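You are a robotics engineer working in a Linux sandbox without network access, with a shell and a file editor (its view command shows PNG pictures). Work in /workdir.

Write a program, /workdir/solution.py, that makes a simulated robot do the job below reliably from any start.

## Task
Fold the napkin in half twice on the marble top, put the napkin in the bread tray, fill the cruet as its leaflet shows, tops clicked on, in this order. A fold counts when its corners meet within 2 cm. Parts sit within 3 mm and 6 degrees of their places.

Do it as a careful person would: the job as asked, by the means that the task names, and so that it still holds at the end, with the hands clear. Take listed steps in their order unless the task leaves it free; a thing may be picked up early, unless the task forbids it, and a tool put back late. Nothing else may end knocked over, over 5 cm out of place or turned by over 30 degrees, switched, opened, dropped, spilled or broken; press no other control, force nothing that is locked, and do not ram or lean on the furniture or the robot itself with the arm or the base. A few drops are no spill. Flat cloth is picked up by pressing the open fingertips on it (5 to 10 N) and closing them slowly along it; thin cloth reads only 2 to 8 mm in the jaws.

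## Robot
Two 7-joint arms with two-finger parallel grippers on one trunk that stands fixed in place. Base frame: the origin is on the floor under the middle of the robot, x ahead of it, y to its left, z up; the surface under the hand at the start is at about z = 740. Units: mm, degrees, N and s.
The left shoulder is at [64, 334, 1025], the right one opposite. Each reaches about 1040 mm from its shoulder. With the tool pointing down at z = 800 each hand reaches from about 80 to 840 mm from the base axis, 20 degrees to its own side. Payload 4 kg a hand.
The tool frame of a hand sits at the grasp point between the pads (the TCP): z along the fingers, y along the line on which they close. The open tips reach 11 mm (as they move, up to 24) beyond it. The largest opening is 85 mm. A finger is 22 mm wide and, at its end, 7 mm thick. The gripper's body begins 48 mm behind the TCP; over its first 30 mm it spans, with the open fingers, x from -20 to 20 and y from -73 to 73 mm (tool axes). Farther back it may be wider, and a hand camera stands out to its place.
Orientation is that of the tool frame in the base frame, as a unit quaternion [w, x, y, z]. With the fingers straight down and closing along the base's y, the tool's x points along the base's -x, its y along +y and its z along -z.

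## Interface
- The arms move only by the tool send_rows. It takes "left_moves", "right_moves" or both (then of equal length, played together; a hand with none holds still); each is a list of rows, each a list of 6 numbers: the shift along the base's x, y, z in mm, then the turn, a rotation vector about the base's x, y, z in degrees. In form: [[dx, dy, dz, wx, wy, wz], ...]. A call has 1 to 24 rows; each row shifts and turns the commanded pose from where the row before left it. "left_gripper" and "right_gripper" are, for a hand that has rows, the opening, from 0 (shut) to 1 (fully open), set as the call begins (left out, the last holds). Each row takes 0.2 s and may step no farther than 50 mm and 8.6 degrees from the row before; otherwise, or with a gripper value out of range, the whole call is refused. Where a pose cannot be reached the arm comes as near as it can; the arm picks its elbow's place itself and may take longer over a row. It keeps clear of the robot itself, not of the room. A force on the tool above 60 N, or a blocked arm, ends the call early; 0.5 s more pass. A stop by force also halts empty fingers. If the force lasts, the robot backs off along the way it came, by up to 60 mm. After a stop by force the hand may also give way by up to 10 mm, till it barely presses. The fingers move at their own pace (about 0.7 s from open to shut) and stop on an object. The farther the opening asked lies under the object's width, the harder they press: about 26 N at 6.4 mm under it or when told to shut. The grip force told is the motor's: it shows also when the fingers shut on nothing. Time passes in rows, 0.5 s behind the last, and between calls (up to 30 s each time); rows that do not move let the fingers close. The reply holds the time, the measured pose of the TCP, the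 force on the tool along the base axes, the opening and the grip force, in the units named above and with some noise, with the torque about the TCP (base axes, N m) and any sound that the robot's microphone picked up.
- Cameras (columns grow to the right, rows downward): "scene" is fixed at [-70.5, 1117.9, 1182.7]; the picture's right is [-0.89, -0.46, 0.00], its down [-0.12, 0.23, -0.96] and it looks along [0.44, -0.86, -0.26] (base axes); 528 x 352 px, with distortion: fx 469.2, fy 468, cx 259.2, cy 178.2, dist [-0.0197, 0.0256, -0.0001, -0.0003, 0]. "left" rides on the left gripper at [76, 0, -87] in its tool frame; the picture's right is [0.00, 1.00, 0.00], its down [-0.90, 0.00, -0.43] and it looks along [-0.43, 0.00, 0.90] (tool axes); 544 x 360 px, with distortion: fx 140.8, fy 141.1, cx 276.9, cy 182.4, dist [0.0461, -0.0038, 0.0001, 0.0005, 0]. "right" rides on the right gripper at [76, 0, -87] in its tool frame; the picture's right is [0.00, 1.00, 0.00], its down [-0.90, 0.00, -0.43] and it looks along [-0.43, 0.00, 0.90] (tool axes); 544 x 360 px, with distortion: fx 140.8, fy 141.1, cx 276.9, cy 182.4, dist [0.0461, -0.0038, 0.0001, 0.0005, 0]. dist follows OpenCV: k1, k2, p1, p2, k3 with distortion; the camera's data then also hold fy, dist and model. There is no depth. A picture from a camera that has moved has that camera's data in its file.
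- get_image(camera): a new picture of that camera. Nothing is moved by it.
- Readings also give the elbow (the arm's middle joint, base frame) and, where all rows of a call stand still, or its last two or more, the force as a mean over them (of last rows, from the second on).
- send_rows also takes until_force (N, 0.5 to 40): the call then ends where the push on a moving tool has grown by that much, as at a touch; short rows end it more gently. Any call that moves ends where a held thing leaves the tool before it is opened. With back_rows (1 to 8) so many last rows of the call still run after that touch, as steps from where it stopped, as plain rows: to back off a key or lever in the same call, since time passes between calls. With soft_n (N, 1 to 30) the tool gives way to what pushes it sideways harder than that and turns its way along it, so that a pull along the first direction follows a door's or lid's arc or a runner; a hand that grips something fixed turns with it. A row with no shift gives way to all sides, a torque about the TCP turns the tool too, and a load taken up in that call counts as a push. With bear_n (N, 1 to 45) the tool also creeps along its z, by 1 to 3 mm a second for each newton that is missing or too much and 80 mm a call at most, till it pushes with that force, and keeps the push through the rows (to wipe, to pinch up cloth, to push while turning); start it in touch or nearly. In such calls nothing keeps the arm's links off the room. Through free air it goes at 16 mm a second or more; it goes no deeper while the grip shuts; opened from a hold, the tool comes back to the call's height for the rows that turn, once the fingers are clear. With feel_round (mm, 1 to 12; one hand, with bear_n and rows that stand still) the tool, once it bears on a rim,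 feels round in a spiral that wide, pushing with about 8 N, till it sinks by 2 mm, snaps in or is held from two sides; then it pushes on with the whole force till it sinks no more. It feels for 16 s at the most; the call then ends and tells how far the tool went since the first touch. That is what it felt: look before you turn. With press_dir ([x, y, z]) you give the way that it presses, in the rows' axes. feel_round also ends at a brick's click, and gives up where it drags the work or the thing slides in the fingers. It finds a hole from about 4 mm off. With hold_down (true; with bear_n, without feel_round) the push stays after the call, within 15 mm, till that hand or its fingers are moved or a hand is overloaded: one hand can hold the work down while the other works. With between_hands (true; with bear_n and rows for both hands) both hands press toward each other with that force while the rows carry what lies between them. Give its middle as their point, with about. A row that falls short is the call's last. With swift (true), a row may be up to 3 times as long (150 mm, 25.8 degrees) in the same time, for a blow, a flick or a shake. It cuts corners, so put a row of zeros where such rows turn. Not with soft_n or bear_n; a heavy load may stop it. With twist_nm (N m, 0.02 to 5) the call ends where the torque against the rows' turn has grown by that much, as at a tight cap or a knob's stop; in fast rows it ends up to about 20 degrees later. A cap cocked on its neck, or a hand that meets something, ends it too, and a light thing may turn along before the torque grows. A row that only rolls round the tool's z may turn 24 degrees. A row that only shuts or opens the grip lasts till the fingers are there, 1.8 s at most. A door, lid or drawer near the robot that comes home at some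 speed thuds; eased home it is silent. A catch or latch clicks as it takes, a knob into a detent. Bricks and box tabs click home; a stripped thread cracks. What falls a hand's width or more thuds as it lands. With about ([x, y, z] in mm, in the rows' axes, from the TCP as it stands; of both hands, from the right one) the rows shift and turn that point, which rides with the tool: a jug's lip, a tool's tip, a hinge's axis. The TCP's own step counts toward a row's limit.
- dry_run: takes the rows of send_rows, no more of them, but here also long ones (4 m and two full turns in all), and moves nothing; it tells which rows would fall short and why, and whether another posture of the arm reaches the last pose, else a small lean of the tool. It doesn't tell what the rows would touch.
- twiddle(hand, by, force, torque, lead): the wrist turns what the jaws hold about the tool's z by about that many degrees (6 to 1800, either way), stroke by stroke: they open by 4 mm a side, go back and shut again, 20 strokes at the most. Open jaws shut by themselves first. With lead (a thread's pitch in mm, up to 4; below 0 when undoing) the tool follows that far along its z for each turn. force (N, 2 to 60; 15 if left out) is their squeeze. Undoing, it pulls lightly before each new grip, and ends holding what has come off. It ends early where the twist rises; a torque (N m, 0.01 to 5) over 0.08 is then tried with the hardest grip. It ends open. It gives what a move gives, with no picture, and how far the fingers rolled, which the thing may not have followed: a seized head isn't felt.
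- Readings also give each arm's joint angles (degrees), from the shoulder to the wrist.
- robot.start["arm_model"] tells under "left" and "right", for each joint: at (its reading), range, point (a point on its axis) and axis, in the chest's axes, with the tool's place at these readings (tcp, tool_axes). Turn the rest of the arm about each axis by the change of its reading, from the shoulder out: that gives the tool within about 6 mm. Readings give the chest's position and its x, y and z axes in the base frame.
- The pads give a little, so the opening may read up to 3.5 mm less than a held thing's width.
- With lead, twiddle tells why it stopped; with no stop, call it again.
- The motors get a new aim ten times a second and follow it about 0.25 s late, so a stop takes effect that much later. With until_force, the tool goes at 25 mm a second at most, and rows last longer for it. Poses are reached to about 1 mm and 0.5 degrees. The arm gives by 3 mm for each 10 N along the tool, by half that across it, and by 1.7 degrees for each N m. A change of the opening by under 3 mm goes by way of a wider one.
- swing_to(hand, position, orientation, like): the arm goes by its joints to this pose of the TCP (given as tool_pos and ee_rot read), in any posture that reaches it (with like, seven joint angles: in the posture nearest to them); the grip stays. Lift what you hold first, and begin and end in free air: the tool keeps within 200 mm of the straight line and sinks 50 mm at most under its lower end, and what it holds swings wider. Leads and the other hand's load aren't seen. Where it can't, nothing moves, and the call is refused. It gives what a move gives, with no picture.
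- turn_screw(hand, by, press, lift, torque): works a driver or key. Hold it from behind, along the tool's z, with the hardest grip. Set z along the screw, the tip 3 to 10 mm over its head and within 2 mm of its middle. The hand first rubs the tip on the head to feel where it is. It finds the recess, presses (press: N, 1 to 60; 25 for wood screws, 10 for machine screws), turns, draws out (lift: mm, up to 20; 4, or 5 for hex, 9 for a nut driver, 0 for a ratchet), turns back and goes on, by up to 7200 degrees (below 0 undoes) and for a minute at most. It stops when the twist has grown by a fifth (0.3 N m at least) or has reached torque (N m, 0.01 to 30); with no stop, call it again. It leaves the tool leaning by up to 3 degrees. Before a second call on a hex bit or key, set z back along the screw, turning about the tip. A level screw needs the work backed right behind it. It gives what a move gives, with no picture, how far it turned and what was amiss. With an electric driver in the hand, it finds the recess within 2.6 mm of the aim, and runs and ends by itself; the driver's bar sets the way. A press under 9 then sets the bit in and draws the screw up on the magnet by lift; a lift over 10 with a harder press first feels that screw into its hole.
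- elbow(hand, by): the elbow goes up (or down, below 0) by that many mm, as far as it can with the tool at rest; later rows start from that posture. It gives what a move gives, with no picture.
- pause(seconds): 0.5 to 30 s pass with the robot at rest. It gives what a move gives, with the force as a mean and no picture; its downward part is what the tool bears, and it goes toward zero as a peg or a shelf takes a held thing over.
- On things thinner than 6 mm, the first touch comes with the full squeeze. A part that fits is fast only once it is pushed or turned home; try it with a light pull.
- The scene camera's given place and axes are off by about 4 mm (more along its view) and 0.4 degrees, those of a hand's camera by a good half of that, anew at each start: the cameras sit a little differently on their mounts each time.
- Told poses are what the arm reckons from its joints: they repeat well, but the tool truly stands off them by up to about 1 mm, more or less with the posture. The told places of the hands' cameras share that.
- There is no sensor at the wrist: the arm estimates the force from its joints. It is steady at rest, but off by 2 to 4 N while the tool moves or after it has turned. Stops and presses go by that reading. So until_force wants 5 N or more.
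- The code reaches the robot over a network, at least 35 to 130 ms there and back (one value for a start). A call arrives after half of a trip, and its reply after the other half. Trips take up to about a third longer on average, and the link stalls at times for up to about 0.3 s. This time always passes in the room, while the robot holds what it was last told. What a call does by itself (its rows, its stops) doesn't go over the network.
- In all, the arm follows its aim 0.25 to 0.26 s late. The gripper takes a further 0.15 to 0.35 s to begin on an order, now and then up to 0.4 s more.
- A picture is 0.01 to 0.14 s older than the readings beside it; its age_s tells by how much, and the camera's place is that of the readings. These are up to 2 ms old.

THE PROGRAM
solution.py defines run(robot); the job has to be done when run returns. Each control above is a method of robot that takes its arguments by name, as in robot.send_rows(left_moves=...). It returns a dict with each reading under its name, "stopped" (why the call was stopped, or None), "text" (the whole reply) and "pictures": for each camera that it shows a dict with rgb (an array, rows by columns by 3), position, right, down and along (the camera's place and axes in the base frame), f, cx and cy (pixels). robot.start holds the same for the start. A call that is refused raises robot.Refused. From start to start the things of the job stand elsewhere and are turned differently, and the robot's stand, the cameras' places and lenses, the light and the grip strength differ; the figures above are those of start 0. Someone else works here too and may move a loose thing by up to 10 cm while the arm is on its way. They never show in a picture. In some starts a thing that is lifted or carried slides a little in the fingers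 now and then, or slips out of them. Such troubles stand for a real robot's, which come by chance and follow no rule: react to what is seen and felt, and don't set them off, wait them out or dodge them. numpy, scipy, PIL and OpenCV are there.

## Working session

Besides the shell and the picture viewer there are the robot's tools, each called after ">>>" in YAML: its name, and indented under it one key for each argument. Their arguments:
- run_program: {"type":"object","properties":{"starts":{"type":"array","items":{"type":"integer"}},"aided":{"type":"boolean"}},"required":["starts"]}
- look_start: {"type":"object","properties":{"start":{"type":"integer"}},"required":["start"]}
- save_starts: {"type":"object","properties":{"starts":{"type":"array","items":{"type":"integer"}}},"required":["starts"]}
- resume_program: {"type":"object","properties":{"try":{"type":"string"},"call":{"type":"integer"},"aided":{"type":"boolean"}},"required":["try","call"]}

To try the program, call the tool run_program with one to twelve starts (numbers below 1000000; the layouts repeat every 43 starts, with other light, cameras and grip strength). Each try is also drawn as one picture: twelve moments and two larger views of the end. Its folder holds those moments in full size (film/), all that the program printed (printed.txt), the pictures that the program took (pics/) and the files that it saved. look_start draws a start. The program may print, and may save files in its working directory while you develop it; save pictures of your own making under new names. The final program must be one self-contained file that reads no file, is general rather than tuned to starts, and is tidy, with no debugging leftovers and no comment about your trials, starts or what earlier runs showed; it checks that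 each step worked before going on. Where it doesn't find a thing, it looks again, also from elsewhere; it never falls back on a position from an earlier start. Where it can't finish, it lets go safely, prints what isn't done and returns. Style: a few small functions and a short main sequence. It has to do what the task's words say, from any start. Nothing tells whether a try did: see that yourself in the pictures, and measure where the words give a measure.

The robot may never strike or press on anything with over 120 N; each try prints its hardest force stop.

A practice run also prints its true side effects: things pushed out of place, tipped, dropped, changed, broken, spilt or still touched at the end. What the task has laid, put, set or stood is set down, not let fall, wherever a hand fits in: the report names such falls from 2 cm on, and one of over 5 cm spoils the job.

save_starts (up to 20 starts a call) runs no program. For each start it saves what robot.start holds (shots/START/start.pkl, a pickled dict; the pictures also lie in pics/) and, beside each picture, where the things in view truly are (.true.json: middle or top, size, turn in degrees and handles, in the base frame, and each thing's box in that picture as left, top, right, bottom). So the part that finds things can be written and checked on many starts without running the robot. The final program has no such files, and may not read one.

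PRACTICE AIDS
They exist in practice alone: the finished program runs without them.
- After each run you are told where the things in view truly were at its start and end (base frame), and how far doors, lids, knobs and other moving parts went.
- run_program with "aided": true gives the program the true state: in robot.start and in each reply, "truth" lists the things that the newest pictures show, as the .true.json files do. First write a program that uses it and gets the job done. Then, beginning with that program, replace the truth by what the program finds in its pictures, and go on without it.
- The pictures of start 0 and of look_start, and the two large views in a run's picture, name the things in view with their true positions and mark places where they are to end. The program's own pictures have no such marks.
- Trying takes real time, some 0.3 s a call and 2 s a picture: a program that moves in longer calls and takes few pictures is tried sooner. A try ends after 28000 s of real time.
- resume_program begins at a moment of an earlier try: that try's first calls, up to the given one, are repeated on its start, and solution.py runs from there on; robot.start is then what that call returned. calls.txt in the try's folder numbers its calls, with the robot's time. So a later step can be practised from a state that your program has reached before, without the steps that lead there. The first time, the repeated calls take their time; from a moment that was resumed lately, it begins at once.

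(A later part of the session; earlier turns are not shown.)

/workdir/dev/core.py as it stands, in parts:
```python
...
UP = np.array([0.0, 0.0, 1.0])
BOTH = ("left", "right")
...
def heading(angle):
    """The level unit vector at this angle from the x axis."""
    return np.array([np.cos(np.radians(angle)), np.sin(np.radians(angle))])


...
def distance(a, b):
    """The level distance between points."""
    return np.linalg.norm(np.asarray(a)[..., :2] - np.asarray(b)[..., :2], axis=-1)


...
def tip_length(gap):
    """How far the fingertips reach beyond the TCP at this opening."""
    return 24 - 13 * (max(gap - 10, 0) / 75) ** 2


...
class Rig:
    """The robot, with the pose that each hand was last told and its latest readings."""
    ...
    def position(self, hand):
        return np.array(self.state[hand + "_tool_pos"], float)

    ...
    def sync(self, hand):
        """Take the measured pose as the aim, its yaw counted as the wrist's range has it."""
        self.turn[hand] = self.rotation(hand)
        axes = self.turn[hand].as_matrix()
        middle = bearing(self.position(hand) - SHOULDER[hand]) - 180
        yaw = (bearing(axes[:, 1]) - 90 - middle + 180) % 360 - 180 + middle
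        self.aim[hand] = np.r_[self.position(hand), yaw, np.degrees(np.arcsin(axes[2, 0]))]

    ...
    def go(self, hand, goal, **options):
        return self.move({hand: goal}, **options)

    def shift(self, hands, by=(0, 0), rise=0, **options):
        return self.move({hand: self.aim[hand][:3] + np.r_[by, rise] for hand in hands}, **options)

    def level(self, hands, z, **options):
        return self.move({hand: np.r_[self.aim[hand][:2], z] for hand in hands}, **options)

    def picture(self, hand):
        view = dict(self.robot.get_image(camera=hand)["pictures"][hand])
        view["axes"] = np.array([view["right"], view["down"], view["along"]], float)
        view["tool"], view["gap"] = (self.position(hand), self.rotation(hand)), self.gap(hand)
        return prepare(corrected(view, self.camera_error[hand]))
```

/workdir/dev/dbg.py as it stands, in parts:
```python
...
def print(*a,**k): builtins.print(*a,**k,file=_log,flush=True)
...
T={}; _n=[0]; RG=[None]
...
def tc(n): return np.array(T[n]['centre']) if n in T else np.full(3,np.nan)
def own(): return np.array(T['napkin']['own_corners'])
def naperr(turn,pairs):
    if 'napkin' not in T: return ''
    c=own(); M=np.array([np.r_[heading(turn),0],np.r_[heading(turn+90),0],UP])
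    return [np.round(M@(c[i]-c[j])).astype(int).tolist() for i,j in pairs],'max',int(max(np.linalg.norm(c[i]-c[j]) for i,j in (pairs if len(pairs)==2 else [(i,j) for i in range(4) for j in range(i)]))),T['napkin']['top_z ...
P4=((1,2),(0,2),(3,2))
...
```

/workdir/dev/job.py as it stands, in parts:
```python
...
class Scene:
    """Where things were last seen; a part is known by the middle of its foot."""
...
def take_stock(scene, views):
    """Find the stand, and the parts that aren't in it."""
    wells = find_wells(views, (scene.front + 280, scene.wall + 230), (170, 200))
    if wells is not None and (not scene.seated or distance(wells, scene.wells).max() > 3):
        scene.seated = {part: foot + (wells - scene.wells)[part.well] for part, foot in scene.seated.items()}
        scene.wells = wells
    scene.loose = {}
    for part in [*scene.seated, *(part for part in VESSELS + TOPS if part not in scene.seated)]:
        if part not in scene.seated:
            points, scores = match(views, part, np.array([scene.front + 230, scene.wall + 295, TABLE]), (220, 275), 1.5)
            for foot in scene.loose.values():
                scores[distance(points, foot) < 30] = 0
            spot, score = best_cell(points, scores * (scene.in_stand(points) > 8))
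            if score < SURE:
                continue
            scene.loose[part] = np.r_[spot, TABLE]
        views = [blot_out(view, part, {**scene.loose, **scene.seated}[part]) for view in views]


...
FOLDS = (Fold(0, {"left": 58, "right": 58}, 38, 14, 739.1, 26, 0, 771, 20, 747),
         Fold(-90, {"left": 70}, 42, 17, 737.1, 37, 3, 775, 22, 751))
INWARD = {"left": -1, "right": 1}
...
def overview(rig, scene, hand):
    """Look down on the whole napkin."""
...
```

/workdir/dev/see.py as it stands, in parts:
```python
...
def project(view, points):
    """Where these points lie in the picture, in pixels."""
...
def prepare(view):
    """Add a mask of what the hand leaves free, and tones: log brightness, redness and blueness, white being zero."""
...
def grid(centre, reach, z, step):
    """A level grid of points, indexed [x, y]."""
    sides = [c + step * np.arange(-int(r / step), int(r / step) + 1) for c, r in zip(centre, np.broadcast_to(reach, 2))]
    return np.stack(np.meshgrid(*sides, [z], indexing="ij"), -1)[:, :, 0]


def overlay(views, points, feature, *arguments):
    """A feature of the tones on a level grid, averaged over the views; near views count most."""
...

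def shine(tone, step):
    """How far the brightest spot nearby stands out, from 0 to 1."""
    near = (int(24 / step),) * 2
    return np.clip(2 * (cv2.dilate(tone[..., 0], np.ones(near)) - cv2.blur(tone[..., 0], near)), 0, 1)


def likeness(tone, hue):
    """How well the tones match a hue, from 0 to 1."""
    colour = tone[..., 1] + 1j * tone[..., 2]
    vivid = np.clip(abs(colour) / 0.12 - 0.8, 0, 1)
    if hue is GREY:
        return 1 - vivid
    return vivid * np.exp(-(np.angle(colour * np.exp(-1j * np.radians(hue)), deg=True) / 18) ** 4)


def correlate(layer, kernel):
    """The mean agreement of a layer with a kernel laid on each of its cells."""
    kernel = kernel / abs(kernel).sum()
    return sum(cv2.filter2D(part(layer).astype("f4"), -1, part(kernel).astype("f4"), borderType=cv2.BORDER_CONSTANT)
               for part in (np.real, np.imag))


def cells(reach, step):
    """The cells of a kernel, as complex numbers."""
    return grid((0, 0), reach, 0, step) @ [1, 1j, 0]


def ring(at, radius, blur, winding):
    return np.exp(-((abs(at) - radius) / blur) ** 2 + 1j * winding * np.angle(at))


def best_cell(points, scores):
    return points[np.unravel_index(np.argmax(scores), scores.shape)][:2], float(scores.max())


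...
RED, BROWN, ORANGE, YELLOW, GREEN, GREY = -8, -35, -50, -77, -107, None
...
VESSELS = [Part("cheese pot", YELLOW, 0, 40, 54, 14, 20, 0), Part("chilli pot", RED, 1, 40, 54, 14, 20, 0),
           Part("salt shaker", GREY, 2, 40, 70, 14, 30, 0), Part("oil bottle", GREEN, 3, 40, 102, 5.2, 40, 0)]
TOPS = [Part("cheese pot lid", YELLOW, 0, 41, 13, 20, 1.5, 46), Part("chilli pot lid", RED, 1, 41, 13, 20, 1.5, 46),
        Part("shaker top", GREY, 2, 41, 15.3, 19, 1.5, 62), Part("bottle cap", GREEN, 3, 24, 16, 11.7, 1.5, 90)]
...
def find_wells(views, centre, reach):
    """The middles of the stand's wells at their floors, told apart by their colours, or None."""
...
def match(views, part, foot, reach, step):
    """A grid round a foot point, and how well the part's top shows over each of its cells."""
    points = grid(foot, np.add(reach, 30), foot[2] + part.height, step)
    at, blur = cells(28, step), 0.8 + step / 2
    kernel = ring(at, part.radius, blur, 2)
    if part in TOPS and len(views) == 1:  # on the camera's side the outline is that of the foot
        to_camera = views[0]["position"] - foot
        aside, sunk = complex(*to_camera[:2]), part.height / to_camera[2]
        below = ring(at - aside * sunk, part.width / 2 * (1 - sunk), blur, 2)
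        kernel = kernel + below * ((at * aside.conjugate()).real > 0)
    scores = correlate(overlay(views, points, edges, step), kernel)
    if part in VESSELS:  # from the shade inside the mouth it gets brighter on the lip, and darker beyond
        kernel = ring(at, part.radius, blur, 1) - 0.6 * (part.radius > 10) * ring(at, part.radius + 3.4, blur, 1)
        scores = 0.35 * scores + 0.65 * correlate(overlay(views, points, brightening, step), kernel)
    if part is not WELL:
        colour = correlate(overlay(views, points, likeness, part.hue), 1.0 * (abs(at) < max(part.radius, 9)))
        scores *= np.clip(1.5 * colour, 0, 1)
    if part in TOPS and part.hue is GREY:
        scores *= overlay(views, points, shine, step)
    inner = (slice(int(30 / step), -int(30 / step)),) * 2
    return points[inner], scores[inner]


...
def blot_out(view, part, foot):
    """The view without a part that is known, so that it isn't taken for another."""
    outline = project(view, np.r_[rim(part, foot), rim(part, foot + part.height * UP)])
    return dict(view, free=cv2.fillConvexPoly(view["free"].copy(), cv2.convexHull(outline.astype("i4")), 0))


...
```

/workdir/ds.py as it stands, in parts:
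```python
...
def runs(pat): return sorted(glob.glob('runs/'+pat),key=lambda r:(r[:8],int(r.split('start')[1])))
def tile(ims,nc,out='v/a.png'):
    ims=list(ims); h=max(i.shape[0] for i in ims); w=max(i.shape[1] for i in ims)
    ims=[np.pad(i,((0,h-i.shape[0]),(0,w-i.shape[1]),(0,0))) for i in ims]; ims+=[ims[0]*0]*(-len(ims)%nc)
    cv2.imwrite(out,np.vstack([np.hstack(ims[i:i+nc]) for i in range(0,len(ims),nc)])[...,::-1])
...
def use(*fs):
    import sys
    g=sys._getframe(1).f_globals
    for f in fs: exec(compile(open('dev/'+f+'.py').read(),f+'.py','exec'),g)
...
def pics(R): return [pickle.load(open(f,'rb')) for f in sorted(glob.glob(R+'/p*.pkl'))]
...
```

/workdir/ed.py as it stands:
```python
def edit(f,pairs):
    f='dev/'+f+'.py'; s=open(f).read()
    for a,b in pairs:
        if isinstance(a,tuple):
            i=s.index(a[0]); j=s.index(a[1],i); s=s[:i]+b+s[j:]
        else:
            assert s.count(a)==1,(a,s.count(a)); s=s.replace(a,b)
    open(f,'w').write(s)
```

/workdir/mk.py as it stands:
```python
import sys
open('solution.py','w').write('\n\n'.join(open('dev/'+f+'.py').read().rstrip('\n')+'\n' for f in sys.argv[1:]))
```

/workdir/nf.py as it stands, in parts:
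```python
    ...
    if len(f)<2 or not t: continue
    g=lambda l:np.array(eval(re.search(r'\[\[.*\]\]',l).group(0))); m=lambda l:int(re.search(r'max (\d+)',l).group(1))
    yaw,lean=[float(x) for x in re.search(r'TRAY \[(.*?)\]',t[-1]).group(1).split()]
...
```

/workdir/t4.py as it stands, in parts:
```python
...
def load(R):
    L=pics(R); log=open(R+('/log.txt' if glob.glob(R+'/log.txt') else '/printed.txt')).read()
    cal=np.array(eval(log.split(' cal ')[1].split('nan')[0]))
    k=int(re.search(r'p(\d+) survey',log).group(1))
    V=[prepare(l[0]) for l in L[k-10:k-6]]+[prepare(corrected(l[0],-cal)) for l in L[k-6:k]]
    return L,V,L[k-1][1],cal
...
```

```bash
cd /workdir && python3 - <<'E'
from ed import *
edit('see',[("    if part in TOPS and part.hue is GREY:\n","    if part in TOPS and part.hue is GREY and len(views) > 1:  # from afar, its shine tells steel from marble\n")])
E
cat > t9.py <<'E'
from ds import *
use('see')
D=pickle.load(open('v/steel.pkl','rb')); part=TOPS[2]
S=[]
for n,v,f in D:
    v=prepare(v)
    for a in (0,90,180,270):
        S.append(match([v],part,f+np.r_[48*heading(a),0],8,.4)[1].max())
print(np.sort(S)[-12:].round(2).tolist())
for R in runs('034_*')+runs('035_*')+runs('041_*'):
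    L=pics(R); ks=[int(l.split()[1][1:]) for l in open(R+'/log.txt') if ' survey ' in l]
    o=[]
    for k in sorted(set(ks)):
        V=[prepare(l[0]) for l in L[k-6:k]]; T=L[k-1][1]
        if T['shaker top']['centre'][2]>752: continue
        for p in VESSELS+TOPS:
            if p is not part and p.name in T:
                c=np.array(T[p.name]['centre'],float); V=[blot_out(v,p,c-T[p.name]['size'][2]/2*UP) for v in V]
        m=T['marble top']['top']
        P,s=match(V,part,np.array([m[0]-120,m[1]-190,740]),(220,275),1.5)
        d=distance(P,T['shaker top']['centre']); s=s*(distance(P,T['cruet stand']['centre'])>80)
        o.append('%.2f/%.2f'%(s[d<4].max(),s[d>30].max()))
    print(R[5:],*o)
E
python3 t9.py
```

```text
[0.15000000596046448, 0.17000000178813934, 0.18000000715255737, 0.1899999976158142, 0.1899999976158142, 0.1899999976158142, 0.1899999976158142, 0.1899999976158142, 0.20000000298023224, 0.20000000298023224, 0.25, 0.27000001072883606]
034_start7 0.53/0.20 0.53/0.19 0.53/0.20 0.50/0.21 0.47/0.25 0.46/0.21 0.50/0.20 0.49/0.19 0.46/0.22 0.44/0.23 0.46/0.25
034_start8 0.38/0.17 0.39/0.19 0.39/0.16
034_start9 0.49/0.28 0.48/0.27 0.48/0.28
034_start10 0.48/0.17 0.44/0.17
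034_start11 0.50/0.22 0.47/0.22
034_start15 0.45/0.13 0.49/0.15 0.47/0.15
034_start19 0.53/0.14 0.52/0.15 0.53/0.16 0.52/0.15 0.48/0.12 0.48/0.22 0.50/0.22 0.51/0.14 0.54/0.16
034_start26 0.46/0.23 0.46/0.18 0.41/0.17 0.41/0.16 0.46/0.16 0.44/0.13 0.44/0.30 0.42/0.17 0.44/0.17 0.48/0.15 0.46/0.16 0.46/0.17 0.47/0.16 0.43/0.16
035_start7 0.47/0.23 0.52/0.18 0.53/0.15 0.51/0.12
035_start11 0.41/0.27 0.51/0.24 0.51/0.23
035_start18 0.29/0.25 0.29/0.26 0.31/0.14 0.32/0.21 0.30/0.17
035_start19 0.42/0.14 0.54/0.14 0.52/0.15
035_start26 0.42/0.24 0.49/0.17 0.50/0.19 0.50/0.15
035_start27 0.55/0.17 0.54/0.16
035_start38 0.52/0.10 0.51/0.09 0.54/0.10 0.54/0.11
035_start41 0.49/0.18 0.48/0.18 0.46/0.16 0.41/0.16 0.48/0.18
041_start20 0.42/0.20 0.46/0.20 0.45/0.17 0.42/0.13 0.40/0.10 0.37/0.13 0.40/0.29 0.20/0.18 0.22/0.17
041_start22 0.30/0.16 0.42/0.23 0.43/0.25
041_start24 0.35/0.19 0.37/0.18 0.38/0.19
041_start28 0.42/0.14 0.49/0.15 0.49/0.13
041_start29 0.46/0.11 0.44/0.12
041_start30 0.41/0.11 0.44/0.13 0.42/0.12
041_start31 0.36/0.17 0.50/0.26 0.50/0.11
041_start32 0.54/0.29 0.53/0.29
```

```bash
cd /workdir && cat > t10.py <<'E'
from ds import *
use('see')
part=TOPS[2]; D=[]
for R in runs('025_*')+runs('034_*')+runs('035_*')+runs('041_*'):
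    if not glob.glob(R+'/log.txt'): continue
    L=pics(R); ks=sorted({int(l.split()[1][1:]) for l in open(R+'/log.txt') if ' survey ' in l})
    for k in ks[:2]+ks[2:][-2:]:
        T=L[k-1][1]
        if 'shaker top' not in T or T['shaker top']['centre'][2]>752 or 'marble top' not in T: continue
        D.append((R[5:]+'_%d'%k,[l[0] for l in L[k-6:k]],T))
pickle.dump(D,open('v/surv.pkl','wb')); print(len(D))
E
python3 t10.py; cat > t11.py <<'E'
from ds import *
use('see')
from multiprocessing import Pool
part=TOPS[2]; D=pickle.load(open('v/surv.pkl','rb'))
def one(d):
    n,V,T=d; V=[prepare(v) for v in V]
    for p in VESSELS+TOPS[:2]:
        if p.name in T:
            c=np.array(T[p.name]['centre'],float); V=[blot_out(v,p,c-T[p.name]['size'][2]/2*UP) for v in V]
    m=T['marble top']['top']; step=1.5
    points=grid((m[0]-120,m[1]-190),(250,305),755.3,step); at=cells(28,step)
    e=correlate(overlay(V,points,edges,step),ring(at,19,.8+step/2,2))
    col=np.clip(1.5*correlate(overlay(V,points,likeness,GREY),1.0*(abs(at)<19)),0,1)
    sh=overlay(V,points,shine,step)
    ok=(distance(points,T['cruet stand']['centre'])>80); ok[:20]=ok[-20:]=False; ok[:,:20]=ok[:,-20:]=False
    d=distance(points,T['shaker top']['centre']); o=[]
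    for s in (e*col*sh,e*col,e*col*(0.4+0.6*sh),e*col*np.sqrt(sh)):
        s=s*ok; o+=[s[d<4].max(),s[d>30].max()]
    f=best_cell(points,e*col*sh*ok*(d>30))[0]
    near=min((distance(f,t['centre']),k) for k,t in T.items() if 'centre' in t)
    return n,o,f-[m[0]-350,m[1]-485],near
with Pool(4) as p: O=p.map(one,D)
for n,o,f,near in O:
    if o[0]-o[1]<.17: print(n,np.round(o,2).tolist(),f,near[1],int(near[0]))
A=np.array([o[1] for o in O]); print([np.sort(A[:,i]-A[:,i+1])[:6].round(2).tolist() for i in (0,2,4,6)],A.min(0).round(2).tolist(),A.max(0).round(2).tolist())
E
nproc; time python3 t11.py | sed 's/\(\.[0-9][0-9]\)[0-9]*/\1/g'
```

```text
103
2
035_start11_12 [0.41, 0.27, 0.45, 0.27, 0.42, 0.27, 0.42, 0.27] [135.5 253. ] salt shaker 22
035_start18_12 [0.29, 0.25, 0.38, 0.26, 0.33, 0.25, 0.33, 0.25] [428.  308.5] oil bottle 30
035_start18_22 [0.29, 0.26, 0.4, 0.27, 0.33, 0.26, 0.34, 0.26] [428.  308.5] oil bottle 30
035_start18_83 [0.3, 0.17, 0.42, 0.24, 0.34, 0.17, 0.35, 0.17] [389.  149.5] salt shaker 38
041_start20_108 [0.2, 0.18, 0.35, 0.23, 0.26, 0.19, 0.27, 0.19] [431.  52.] cheese pot 76
041_start20_114 [0.22, 0.17, 0.31, 0.18, 0.26, 0.17, 0.26, 0.17] [419.  73.] cheese pot 57
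041_start22_12 [0.3, 0.16, 0.3, 0.22, 0.3, 0.18, 0.3, 0.19] [ 69.5 367. ] salt shaker 28
041_start24_12 [0.35, 0.19, 0.35, 0.23, 0.35, 0.19, 0.35, 0.19] [288.5 235. ] oil bottle 32
[[0.02, 0.03, 0.04, 0.05, 0.13, 0.14], [0.08, 0.09, 0.11, 0.13, 0.13, 0.13], [0.07, 0.07, 0.08, 0.08, 0.12, 0.15], [0.08, 0.08, 0.09, 0.09, 0.12, 0.15]] [0.2, 0.13, 0.3, 0.17, 0.26, 0.14, 0.26, 0.14] [0.58, 0.29, 0.58, 0.33, 0.58, 0.3, 0.58, 0.3]
real	0m21.468s
user	0m40.633s
sys	0m0.879s
```

```bash
cd /workdir && python3 - <<'E'
from ed import *
edit('see',[(("    if part in TOPS and part.hue is GREY and","    inner = "),""),(("def shine(","def likeness"),"")])
edit('job',[('''            for foot in scene.loose.values():
                scores[distance(points, foot) < 30] = 0
''','''            for other, foot in scene.loose.items():
                scores[distance(points, foot) < (part.width + other.width) / 2 - 3] = 0
''')])
E
cat > t12.py <<'E'
from ds import *
use('see','job')
from multiprocessing import Pool
D=pickle.load(open('v/surv.pkl','rb'))
def one(d):
    n,V,T=d; V=[prepare(v) for v in V]
    sc=Scene.__new__(Scene); m=T['marble top']['top']; sc.front,sc.wall=m[0]-350,m[1]-485; sc.loose={}; sc.seated={}; sc.wells=None
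    for p in VESSELS+TOPS:
        if p.name in T and distance(T[p.name]['centre'],T['cruet stand']['centre'])<55:
            sc.seated[p]=np.array(T[p.name]['centre'],float)-T[p.name]['size'][2]/2*UP
    sc.wells=find_wells(V,(sc.front+280,sc.wall+230),(170,200))
    take_stock(sc,V)
    return n,[(p.name,round(float(distance(sc.loose[p],T[p.name]['centre'])),1) if p in sc.loose and p.name in T else None) for p in VESSELS+TOPS if p not in sc.seated]
with Pool(2) as p: O=p.map(one,D)
for n,o in O:
    b=[x for x in o if x[1] is None or x[1]>3.5]
    if b: print(n,b)
E
time python3 t12.py
```

```text
034_start7_12 [('cheese pot', None), ('salt shaker', None), ('shaker top', 3.6)]
034_start7_38 [('cheese pot', None), ('salt shaker', None), ('shaker top', 3.6)]
034_start7_94 [('salt shaker', None), ('shaker top', 3.6)]
034_start9_12 [('chilli pot', 3.6)]
034_start9_46 [('chilli pot', 3.6)]
034_start19_78 [('cheese pot', None)]
034_start19_84 [('cheese pot', None)]
034_start26_128 [('cheese pot lid', 4.0)]
034_start26_136 [('cheese pot lid', 4.0)]
035_start7_12 [('cheese pot', 5.8), ('chilli pot', 5.0), ('salt shaker', 4.9), ('oil bottle', 3.6), ('cheese pot lid', 5.7), ('chilli pot lid', 5.4), ('shaker top', 5.0), ('bottle cap', 4.7)]
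035_start11_12 [('salt shaker', None), ('oil bottle', 4.0), ('cheese pot lid', 4.1)]
035_start18_12 [('chilli pot lid', 4.0)]
035_start19_12 [('bottle cap', 4.3)]
035_start26_12 [('oil bottle', 22.8)]
041_start22_12 [('cheese pot', 3.8), ('salt shaker', 5.5), ('cheese pot lid', 5.6), ('bottle cap', 5.0)]
041_start28_12 [('chilli pot', 6.2), ('salt shaker', None), ('cheese pot lid', 3.6)]
041_start28_37 [('cheese pot lid', 3.6)]
041_start30_12 [('oil bottle', 4.3), ('chilli pot lid', 4.2)]
041_start31_12 [('cheese pot', None), ('salt shaker', None)]
real	4m12.207s
user	7m17.263s
sys	0m53.303s
```

```bash
cd /workdir && cat > t13.py <<'E'
from ds import *
use('see')
import sys
ims=[]
for R in sys.argv[1:]:
    R='runs/'+R; L=pics(R); k=[int(l.split()[1][1:]) for l in open(R+'/log.txt') if ' FOLD ' in l][-1]
    v,T,h,c=L[k]; C=np.array(T['napkin']['own_corners'],float)
    P=grid(T['napkin']['centre'][:2],105,746,0.7)[::-1,::-1]
    im=cv2.remap(v['rgb'],project(v,P).astype('f4'),None,cv2.INTER_CUBIC); im=np.clip(255*(im/np.percentile(im[100:200,100:200],99.5)/1.1)**1.2,0,255).astype('u1').copy()
    for i,(q,col) in enumerate(zip(C,[(255,0,0),(0,160,0),(0,0,0),(255,0,255)])):
        p=(P[0,0,:2]-q[:2])/0.7; cv2.circle(im,(int(p[1]),int(p[0])),2,col,-1)
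    cv2.putText(im,R[5:]+' z%d'%C[3,2],(5,295),0,.5,(255,0,0),1); ims.append(im)
tile(ims,4)
E
python3 t13.py 041_start20 041_start22 041_start32 034_start26 034_start8 034_start9 035_start41 035_start18; sed -n '/pinch/,$p' runs/041_start32/log.txt | head -12 | cut -c1-150
```

```text
117 p20 pinch True [1.9, 1.9]
131 p22 FOLD pull 0 [[2, -3, 6], [-2, 0, 4]] max 7 753.0 0.51
136 p23 overview left sides [146.3 292.9 145.2 295. ] turn 7.7
151 p24 pinch True [5.1]
164 p25 FOLD pull 0 [[-1, 0, 1], [3, 8, 5], [4, 14, 8]] max 16 756.0 0.27
169 p26 overview left sides [150.2 146.4 150.7 146.8] turn 9.9
171 p27 tray [0. 1.] 0.0
186 p28 pinch True [2.4]
194 p29 RELOOK 0.08 [122. 177.]
204 p29 TRAY [-146.6    0. ] [[-1, 1, 1], [5, 6, 4], [7, 20, 7]] max 22 773.0 0.26 off [-7. -5.]
207 p30 overview left sides [149.2 146.5 154.8 151.2] turn -15.3
219 p36 survey ['1.1', '0.7', '2.1', '1.8', '2.5', '1.4', '1.4', '2.5'] stand 2.7
```

View /workdir/v/a.png

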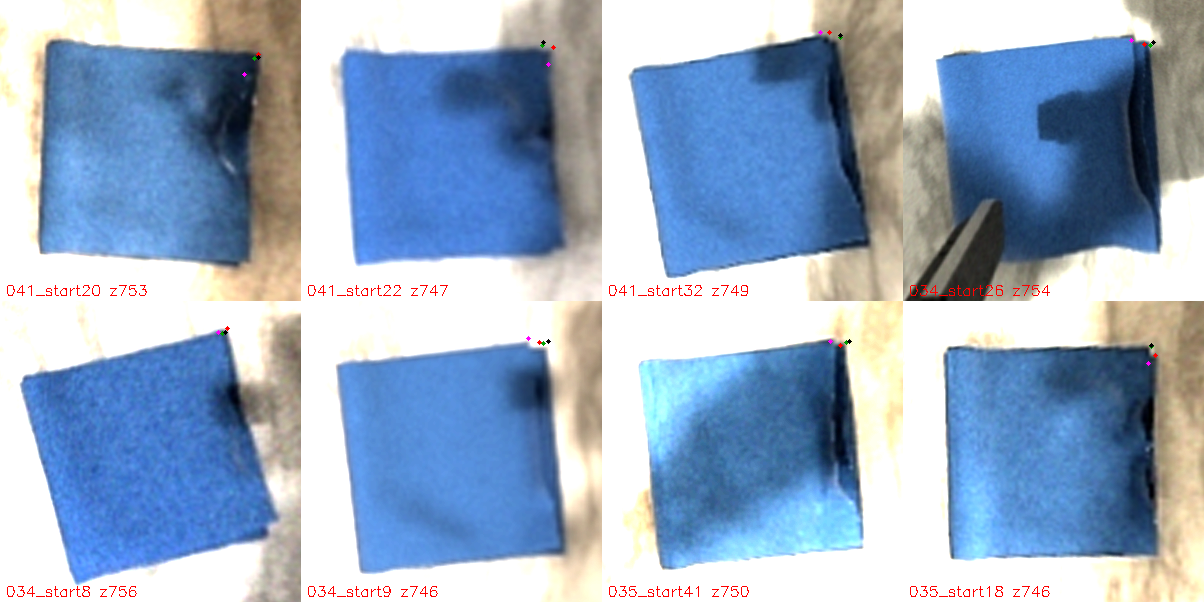

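```bash
cd /workdir && for r in 041_start20 041_start22 041_start32 034_start26 035_start41; do t=$(grep ' FOLD ' runs/$r/log.txt | tail -1 | awk '{print $1}'); echo $r $t; awk -v t=$t '{ if (match($0,/[0-9]+\.[0-9]+/)) { x=substr($0,RSTART,RLENGTH)+0; if (x>t-1 && x<t+5) print substr($0,1,80) } }' runs/$r/calls.txt; done
cat > dev/x6.py <<'E'
def run(robot):
    rig=Rig(robot)
    for h in BOTH: rig.sync(h)
    scene=Scene.__new__(Scene); rig.picture('left'); scene.front=T['marble top']['top'][0]-350 if 'marble top' in T else 293; scene.wall=-500
    scene.napkin=np.tile(tc('napkin')[:2],(4,1)); scene.napkin_turn=0
    overview(rig,scene,'left')
    print('before',naperr(scene.napkin_turn,P4))
    c=own()[2,:2]
    for z in ZS:
        way=heading(scene.napkin_turn-45)
        rig.go('left',np.r_[c-85*way,860,scene.napkin_turn-135,0],gap=0)
        rig.level(['left'],z+tip_length(0),step=20)
        rig.shift(['left'],100*way,step=8); f=rig.state['left_contact_force']
        rig.level(['left'],860)
        rig.picture('left')
        print(z,naperr(scene.napkin_turn,P4),own()[2,:2]-c,f,rig.position('left')-rig.aim['left'][:3])
ZS=(750,748,746,744)
E
python3 mk.py core see job dbg x6
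```

```text
041_start20 207
119 206.5 s send_rows
120 207.8 s send_rows
121 208.6 s send_rows
041_start22 189
120 189.4 s send_rows
121 190.2 s send_rows
041_start32 164
89 163.2 s send_rows
90 164.6 s send_rows
91 166.1 s send_rows
034_start26 193
116 192.5 s send_rows
117 193.3 s send_rows
118 194.8 s send_rows
119 197.3 s send_rows
120 197.4 s get_image
035_start41 284
183 283.3 s send_rows
184 284.4 s send_rows
185 285.2 s send_rows
186 288.5 s send_rows
187 288.5 s get_image
```

>>> resume_program:
  try: "041_start32"
  call: 90
  aided: true

```text
start 32: the program ran to its end; ended at 199 s after 23 calls; force stops 0; side effects: none; picture: runs/042_start32/film.png
truly, at the start (base frame, mm): napkin middle [534.0, 4.0, 741.0], its own corners [[368.0, 126.0, 741.0], [405.0, -155.0, 741.0], [701.0, -124.0, 741.0], [661.0, 171.0, 741.0]], 100% lying open; marble top top [593.0, -15.0, 740.0], turned -90.0 degrees; tray top [499.0, 291.0, 745.0], turned -95.0 degrees; cruet stand middle [574.0, -373.0, 751.0], turned 108.0 degrees; oil bottle middle [302.0, -117.0, 791.0], turned 70.0 degrees; salt shaker middle [386.0, -202.0, 775.0], turned -71.0 degrees; chilli pot middle [349.0, -279.0, 767.0], turned -133.0 degrees; cheese pot middle [457.0, -203.0, 767.0], turned -128.0 degrees; bottle cap middle [592.0, -251.0, 748.0], turned 78.0 degrees; shaker top middle [297.0, -374.0, 749.0], turned 69.0 degrees; chilli pot lid middle [426.0, -329.0, 747.0], turned -27.0 degrees; cheese pot lid middle [451.0, -401.0, 747.0], turned 82.0 degrees; cruet leaflet middle [807.0, -126.0, 873.0], turned -91.0 degrees; bread tray middle [499.0, 291.0, 757.0], turned -95.0 degrees
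truly, at the end (base frame, mm): napkin middle [554.0, -34.0, 743.0], its own corners [[643.0, -85.0, 742.0], [629.0, -91.0, 742.0], [631.0, -92.0, 741.0], [648.0, -79.0, 745.0]], 28% lying open; marble top top [593.0, -15.0, 740.0], turned -90.0 degrees; tray top [501.0, 303.0, 745.0], turned -94.0 degrees; cruet stand middle [574.0, -373.0, 751.0], turned 108.0 degrees; oil bottle middle [302.0, -117.0, 791.0], turned 70.0 degrees; salt shaker middle [386.0, -202.0, 775.0], turned -71.0 degrees; chilli pot middle [349.0, -279.0, 767.0], turned -133.0 degrees; cheese pot middle [457.0, -203.0, 767.0], turned -128.0 degrees; bottle cap middle [592.0, -251.0, 748.0], turned 78.0 degrees; shaker top middle [297.0, -374.0, 749.0], turned 69.0 degrees; chilli pot lid middle [426.0, -329.0, 747.0], turned -27.0 degrees; cheese pot lid middle [451.0, -401.0, 747.0], turned 82.0 degrees; cruet leaflet middle [807.0, -126.0, 873.0], turned -91.0 degrees; bread tray middle [501.0, 303.0, 757.0], turned -94.0 degrees
truly, parts that move: mailer right inner wall turns from 90 (shut) to 0 (open) degrees: 0 at the start, 0 to 0 on the way, 0 at the end
```

>>> resume_program:
  try: "041_start22"
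  call: 120
  aided: true

```text
start 22: the program ran to its end; ended at 226 s after 23 calls; force stops 3, the hardest at 79 N; side effects: cr napkin is still touched; picture: runs/043_start22/film.png
truly, at the start (base frame, mm): napkin middle [648.0, 29.0, 741.0], its own corners [[491.0, 161.0, 741.0], [508.0, -121.0, 741.0], [805.0, -111.0, 741.0], [787.0, 186.0, 741.0]], 100% lying open; marble top top [743.0, -15.0, 740.0], turned -90.0 degrees; tray top [535.0, 332.0, 745.0], turned -87.0 degrees; cruet stand middle [740.0, -283.0, 751.0], turned -89.0 degrees; oil bottle middle [524.0, -360.0, 791.0], turned 127.0 degrees; salt shaker middle [458.0, -105.0, 775.0], turned 30.0 degrees; chilli pot middle [705.0, -402.0, 767.0], turned -136.0 degrees; cheese pot middle [611.0, -218.0, 767.0], turned 172.0 degrees; bottle cap middle [503.0, -245.0, 748.0], turned 173.0 degrees; shaker top middle [618.0, -327.0, 749.0], turned -63.0 degrees; chilli pot lid middle [636.0, -427.0, 747.0], turned 96.0 degrees; cheese pot lid middle [699.0, -162.0, 747.0], turned 86.0 degrees; bread tray middle [535.0, 332.0, 757.0], turned -87.0 degrees
truly, at the end (base frame, mm): napkin middle [749.0, -109.0, 745.0], its own corners [[811.0, -187.0, 743.0], [812.0, -180.0, 742.0], [813.0, -181.0, 741.0], [808.0, -183.0, 746.0]], 25% lying open; marble top top [743.0, -15.0, 740.0], turned -90.0 degrees; tray top [535.0, 332.0, 745.0], turned -87.0 degrees; cruet stand middle [740.0, -283.0, 751.0], turned -89.0 degrees; oil bottle middle [524.0, -360.0, 791.0], turned 127.0 degrees; salt shaker middle [456.0, -312.0, 775.0], turned 8.0 degrees; chilli pot middle [705.0, -402.0, 767.0], turned -136.0 degrees; cheese pot middle [611.0, -218.0, 767.0], turned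 172.0 degrees; bottle cap middle [503.0, -245.0, 748.0], turned 173.0 degrees; shaker top middle [618.0, -327.0, 749.0], turned -63.0 degrees; chilli pot lid middle [636.0, -427.0, 747.0], turned 96.0 degrees; cheese pot lid middle [714.0, -193.0, 747.0], turned 53.0 degrees; cruet leaflet middle [941.0, -138.0, 873.0], turned -90.0 degrees; bread tray middle [535.0, 332.0, 757.0], turned -87.0 degrees
truly, parts that move: mailer right inner wall turns from 90 (shut) to 0 (open) degrees: 0 at the start, 0 to 0 on the way, 0 at the end
```

>>> resume_program:
  try: "041_start20"
  call: 120
  aided: true

```text
start 20: the program ran to its end; ended at 248 s after 23 calls; force stops 3, the hardest at 84 N; side effects: none; picture: runs/044_start20/film.png
truly, at the start (base frame, mm): napkin middle [635.0, 28.0, 741.0], its own corners [[495.0, 179.0, 741.0], [477.0, -103.0, 741.0], [774.0, -130.0, 741.0], [792.0, 167.0, 741.0]], 100% lying open; marble top top [743.0, -15.0, 740.0], turned -90.0 degrees; tray top [532.0, 331.0, 745.0], turned -89.0 degrees; cruet stand middle [746.0, -369.0, 751.0], turned -39.0 degrees; oil bottle middle [516.0, -263.0, 791.0], turned 169.0 degrees; salt shaker middle [587.0, -187.0, 775.0], turned 48.0 degrees; chilli pot middle [435.0, -377.0, 767.0], turned 97.0 degrees; cheese pot middle [602.0, -431.0, 767.0], turned -87.0 degrees; bottle cap middle [800.0, -150.0, 748.0], turned 3.0 degrees; shaker top middle [512.0, -439.0, 749.0], turned 43.0 degrees; chilli pot lid middle [591.0, -330.0, 747.0], turned -104.0 degrees; cheese pot lid middle [512.0, -370.0, 747.0], turned 178.0 degrees; bread tray middle [532.0, 331.0, 757.0], turned -89.0 degrees
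truly, at the end (base frame, mm): napkin middle [735.0, -130.0, 743.0], its own corners [[814.0, -207.0, 741.0], [794.0, -192.0, 741.0], [794.0, -194.0, 741.0], [815.0, -202.0, 748.0]], 28% lying open; marble top top [743.0, -15.0, 740.0], turned -90.0 degrees; tray top [532.0, 331.0, 745.0], turned -89.0 degrees; cruet stand middle [746.0, -369.0, 751.0], turned -39.0 degrees; oil bottle middle [516.0, -263.0, 791.0], turned 169.0 degrees; salt shaker middle [668.0, -237.0, 775.0], turned 47.0 degrees; chilli pot middle [435.0, -377.0, 767.0], turned 97.0 degrees; cheese pot middle [602.0, -431.0, 767.0], turned -87.0 degrees; bottle cap middle [823.0, -160.0, 748.0], turned 48.0 degrees; shaker top middle [512.0, -439.0, 749.0], turned 43.0 degrees; chilli pot lid middle [591.0, -330.0, 747.0], turned -104.0 degrees; cheese pot lid middle [512.0, -370.0, 747.0], turned 178.0 degrees; cruet leaflet middle [954.0, -195.0, 873.0], turned -90.0 degrees; bread tray middle [532.0, 331.0, 757.0], turned -89.0 degrees
truly, parts that move: mailer right inner wall turns from 90 (shut) to 0 (open) degrees: 0 at the start, 0 to 0 on the way, 0 at the end
```

```bash
cd /workdir; for r in runs/04[234]_*; do echo $r; cat $r/log.txt; done
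```

```text
runs/042_start32
167 p02 overview left sides [147.8 143.9 148.8 145.8] turn 9.8
before ([[-1, 0, 1], [3, 8, 5], [4, 13, 8]], 'max', 16, 756.0, 0.27)
750 ([[-1, 0, 1], [3, 8, 5], [5, 13, 8]], 'max', 16, 756.0, 0.27) [0. 0.] [-0.9, -0.7, -2.5] [0.5 0.9 0. ]
748 ([[-1, 0, 1], [12, 5, 3], [18, 10, 7]], 'max', 22, 757.0, 0.28) [0. 0.] [-1.6, 0.0, 0.0] [ 0.3 -0.2 -0.3]
746 ([[-1, 0, 1], [13, 5, 2], [18, 10, 6]], 'max', 21, 757.0, 0.28) [0. 0.] [-0.7, -0.3, -1.5] [0.5 0.7 0.3]
744 ([[-2, 1, 1], [13, 5, 1], [19, 10, 4]], 'max', 22, 757.0, 0.28) [ 22. -17.] [0.1, 0.1, -0.2] [1.2 1.5 0.6]
runs/043_start22
192 p02 overview left sides [149.1 147.4 143.4 145.8] turn 3.1
before ([[-2, 1, 1], [-3, -7, 2], [-15, -2, 6]], 'max', 16, 759.0, 0.26)
750 ([[-2, 1, 1], [-3, -7, 2], [-7, -2, 5]], 'max', 8, 757.0, 0.26) [0. 0.] [1.4, -0.7, 0.8] [ -2.2   0.4 -56.9]
  #STOP 205.2 in row 5 (left hand): the force on the tool passed its limit at 68 N (the readings are from after the stop); the commanded [449.2, -301.4, 1000.3]
748 ([[-2, 1, 1], [-2, -6, 2], [-7, -2, 5]], 'max', 8, 757.0, 0.25) [ 67. -55.] [1.3, 2.3, 5.9] [ -3.1   0.6 -64.7]
  #STOP 214.1 in row 5 (left hand): the force on the tool passed its limit at 72 N (the readings are from after the stop); the commanded [449.1, -301.3, 1000.2]
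746 ([[-1, 1, 1], [-1, -6, 2], [-5, -2, 5]], 'max', 7, 756.0, 0.26) [ 128. -111.] [1.7, 2.0, 3.2] [ -1.8   0.9 -74.5]
  #STOP 221.4 in row 5 (left hand): the force on the tool passed its limit at 79 N (the readings are from after the stop); the commanded [449.2, -301.4, 1000.3]
744 ([[-1, 1, 1], [-2, -6, 2], [-5, -2, 5]], 'max', 7, 779.0, 0.25) [ 129. -121.] [0.4, 1.9, 4.2] [ -1.2   0.2 -75.2]
runs/044_start20
211 p02 overview left sides [149.8 149.  148.  147.4] turn -3.2
before ([[-1, 3, 1], [2, 0, 8], [-13, 9, 12]], 'max', 19, 760.0, 0.27)
750 ([[0, 3, 0], [21, -12, 0], [22, -8, 7]], 'max', 26, 757.0, 0.29) [0. 0.] [0.4, 1.0, 0.3] [ -2.    0.9 -57.7]
  #STOP 224.9 in row 5 (left hand): the force on the tool passed its limit at 68 N (the readings are from after the stop); the commanded [449.1, -300.3, 1000.2]
748 ([[0, 3, 0], [21, -12, 0], [22, -8, 7]], 'max', 26, 756.0, 0.29) [ 64. -66.] [0.6, 2.7, 3.0] [ -2.7   0.2 -74.5]
  #STOP 233.3 in row 5 (left hand): the force on the tool passed its limit at 84 N (the readings are from after the stop); the commanded [449.1, -300.3, 1000.2]
746 ([[0, 2, 0], [21, -12, 0], [21, -7, 7]], 'max', 25, 756.0, 0.29) [ 120. -129.] [-0.7, 2.1, 3.9] [ -2.5   0.7 -64.7]
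  #STOP 242.2 in row 5 (left hand): the force on the tool passed its limit at 72 N (the readings are from after the stop); the commanded [449.0, -300.3, 1000.3]
744 ([[0, 2, 0], [21, -12, 0], [21, -7, 7]], 'max', 25, 756.0, 0.28) [ 120. -129.] [-1.1, 2.6, 2.3] [ -1.4   1.3 -65.6]
```

```bash
cd /workdir && cat > t14.py <<'E'
import re,sys
from ds import *
rows=[]
for R in [r for p in sys.argv[1:] for r in runs(p+'_*')]:
    L=open(R+'/log.txt').read().split('\n'); n=int(R.split('start')[1])
    f=[i for i,l in enumerate(L) if ' FOLD ' in l]
    if len(f)<2: continue
    g=lambda l:np.array(eval(re.search(r'\[\[.*\]\]',l).group(0)))
    p=[l for l in L[:f[1]] if ' pinch ' in l][-1]; t=float(p.split()[0]); k=int(p.split()[1][1:])
    tr=[l for l in open(R+'/trace.txt') if t-9<float(l.split()[0])<t+1]
    F=[re.search(r'F \[(.*?)\]',l).group(1).split()[2] for l in tr]
    T=pics(R)[k][1]; C=np.array(T['napkin']['own_corners']); 
    rows.append((g(L[f[1]])[2,1],R[6:9],n,'f1',g(L[f[0]]).tolist(),'gap',p.split('True')[1],'f2',g(L[f[1]])[1:].tolist(),'F',F[-6:-1],'hang',C[[0,3],2].tolist()))
for r in sorted(rows): print(*[str(x).replace(' ','').replace("'",'') for x in r[1:]])
E
python3 t14.py 034 035 041
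```

```text
35_ 27 f1 [[2,-2,0],[-2,2,3]] gap [3.1] f2 [[-2,-3,2],[-2,-3,6]] F [8.5,7.9,6.1,7.2,7.5] hang [881.0,853.0]
35_ 11 f1 [[-1,0,4],[0,-2,7]] gap [3.6] f2 [[0,-3,1],[-2,-2,2]] F [7.,5.2,7.1,6.3,6.] hang [882.0,862.0]
35_ 38 f1 [[4,-3,0],[1,1,2]] gap [4.1] f2 [[-5,-8,2],[-11,-2,3]] F [6.,5.3,6.8,6.8,6.8] hang [886.0,886.0]
41_ 22 f1 [[3,-3,3],[-2,1,5]] gap [3.3] f2 [[-3,-7,2],[-15,-2,6]] F [7.1,8.2,7.7,9.,9.] hang [894.0,890.0]
35_ 26 f1 [[3,-3,1],[0,2,3]] gap [3.6] f2 [[-5,-7,3],[-10,-1,6]] F [7.9,9.3,8.9,8.3,8.4] hang [896.0,892.0]
34_ 7 f1 [[4,-4,0],[0,1,1]] gap [5.3] f2 [[-1,-2,4],[-3,1,7]] F [6.2,5.6,7.5,8.9,9.] hang [877.0,875.0]
35_ 18 f1 [[4,-4,0],[0,1,2]] gap [3.5] f2 [[-7,-3,2],[-13,2,5]] F [7.7,7.,7.8,8.3,8.4] hang [883.0,883.0]
41_ 30 f1 [[2,-4,0],[-3,0,4]] gap [4.1] f2 [[2,-2,3],[1,2,6]] F [5.,4.8,1.9,5.2,5.4] hang [882.0,875.0]
34_ 10 f1 [[2,-3,0],[-2,1,3]] gap [3.1] f2 [[-5,-5,2],[-11,3,7]] F [7.3,5.8,6.9,7.7,7.7] hang [899.0,892.0]
41_ 29 f1 [[4,-3,0],[-1,1,3]] gap [4.0] f2 [[0,-1,2],[-8,3,3]] F [6.7,5.5,7.7,7.,7.1] hang [882.0,880.0]
41_ 31 f1 [[4,-3,0],[-1,1,3]] gap [4.0] f2 [[1,-1,2],[-7,3,3]] F [6.7,7.4,8.9,6.6,6.4] hang [891.0,885.0]
34_ 8 f1 [[4,-3,2],[0,2,2]] gap [2.8] f2 [[3,-2,5],[1,5,15]] F [7.8,7.1,5.9,6.9,6.8] hang [884.0,866.0]
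34_ 15 f1 [[2,-2,0],[0,2,1]] gap [3.6] f2 [[-1,1,2],[0,5,5]] F [6.9,5.5,6.9,7.4,7.6] hang [880.0,874.0]
41_ 28 f1 [[2,-3,1],[0,2,3]] gap [3.9] f2 [[2,-1,6],[3,5,9]] F [9.8,8.1,8.9,9.2,9.1] hang [872.0,869.0]
35_ 7 f1 [[3,-3,0],[-1,1,3]] gap [3.5] f2 [[-2,3,5],[-5,7,6]] F [6.6,7.6,7.2,6.3,7.9] hang [880.0,878.0]
41_ 20 f1 [[4,-4,0],[0,3,2]] gap [3.6] f2 [[2,0,8],[-13,9,12]] F [7.8,8.1,6.5,6.3,6.5] hang [890.0,887.0]
35_ 19 f1 [[3,-2,0],[-3,0,6]] gap [3.2] f2 [[-3,0,2],[1,10,8]] F [3.4,4.6,4.3,5.6,5.1] hang [889.0,863.0]
41_ 24 f1 [[0,-2,1],[-1,3,2]] gap [3.5] f2 [[-1,5,2],[2,11,5]] F [7.7,7.2,8.2,9.2,9.3] hang [885.0,853.0]
34_ 19 f1 [[1,-2,2],[-5,0,10]] gap [7.9] f2 [[-2,5,1],[3,12,2]] F [7.2,7.7,7.2,8.5,8.4] hang [882.0,860.0]
35_ 41 f1 [[5,-4,0],[-1,0,3]] gap [4.3] f2 [[-3,6,3],[1,13,9]] F [5.7,5.2,5.3,5.,5.1] hang [887.0,861.0]
34_ 9 f1 [[1,-3,0],[-1,2,3]] gap [4.8] f2 [[-1,6,4],[3,14,5]] F [7.1,5.5,4.8,6.1,6.] hang [885.0,857.0]
41_ 32 f1 [[2,-3,6],[-2,0,4]] gap [5.1] f2 [[3,8,5],[4,14,8]] F [8.5,7.1,7.5,10.9,11.3] hang [877.0,873.0]
34_ 26 f1 [[1,-2,0],[-2,3,4]] gap [4.8] f2 [[-1,6,8],[3,15,13]] F [11.2,11.3,11.2,11.7,11.7] hang [884.0,865.0]
34_ 11 f1 [[-65,42,2],[-109,57,4]] gap [2.1] f2 [[-55,56,8],[3,292,4]] F [11.8,8.,8.3,10.2,10.5] hang [868.0,745.0]
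```

```bash
cd /workdir && python3 - <<'E'
from ed import *
edit('job',[('737.1, 37, 3, 775','737.1, 34, 4, 775')])
E
python3 mk.py core see job dbg
```

```text
(no output)
```

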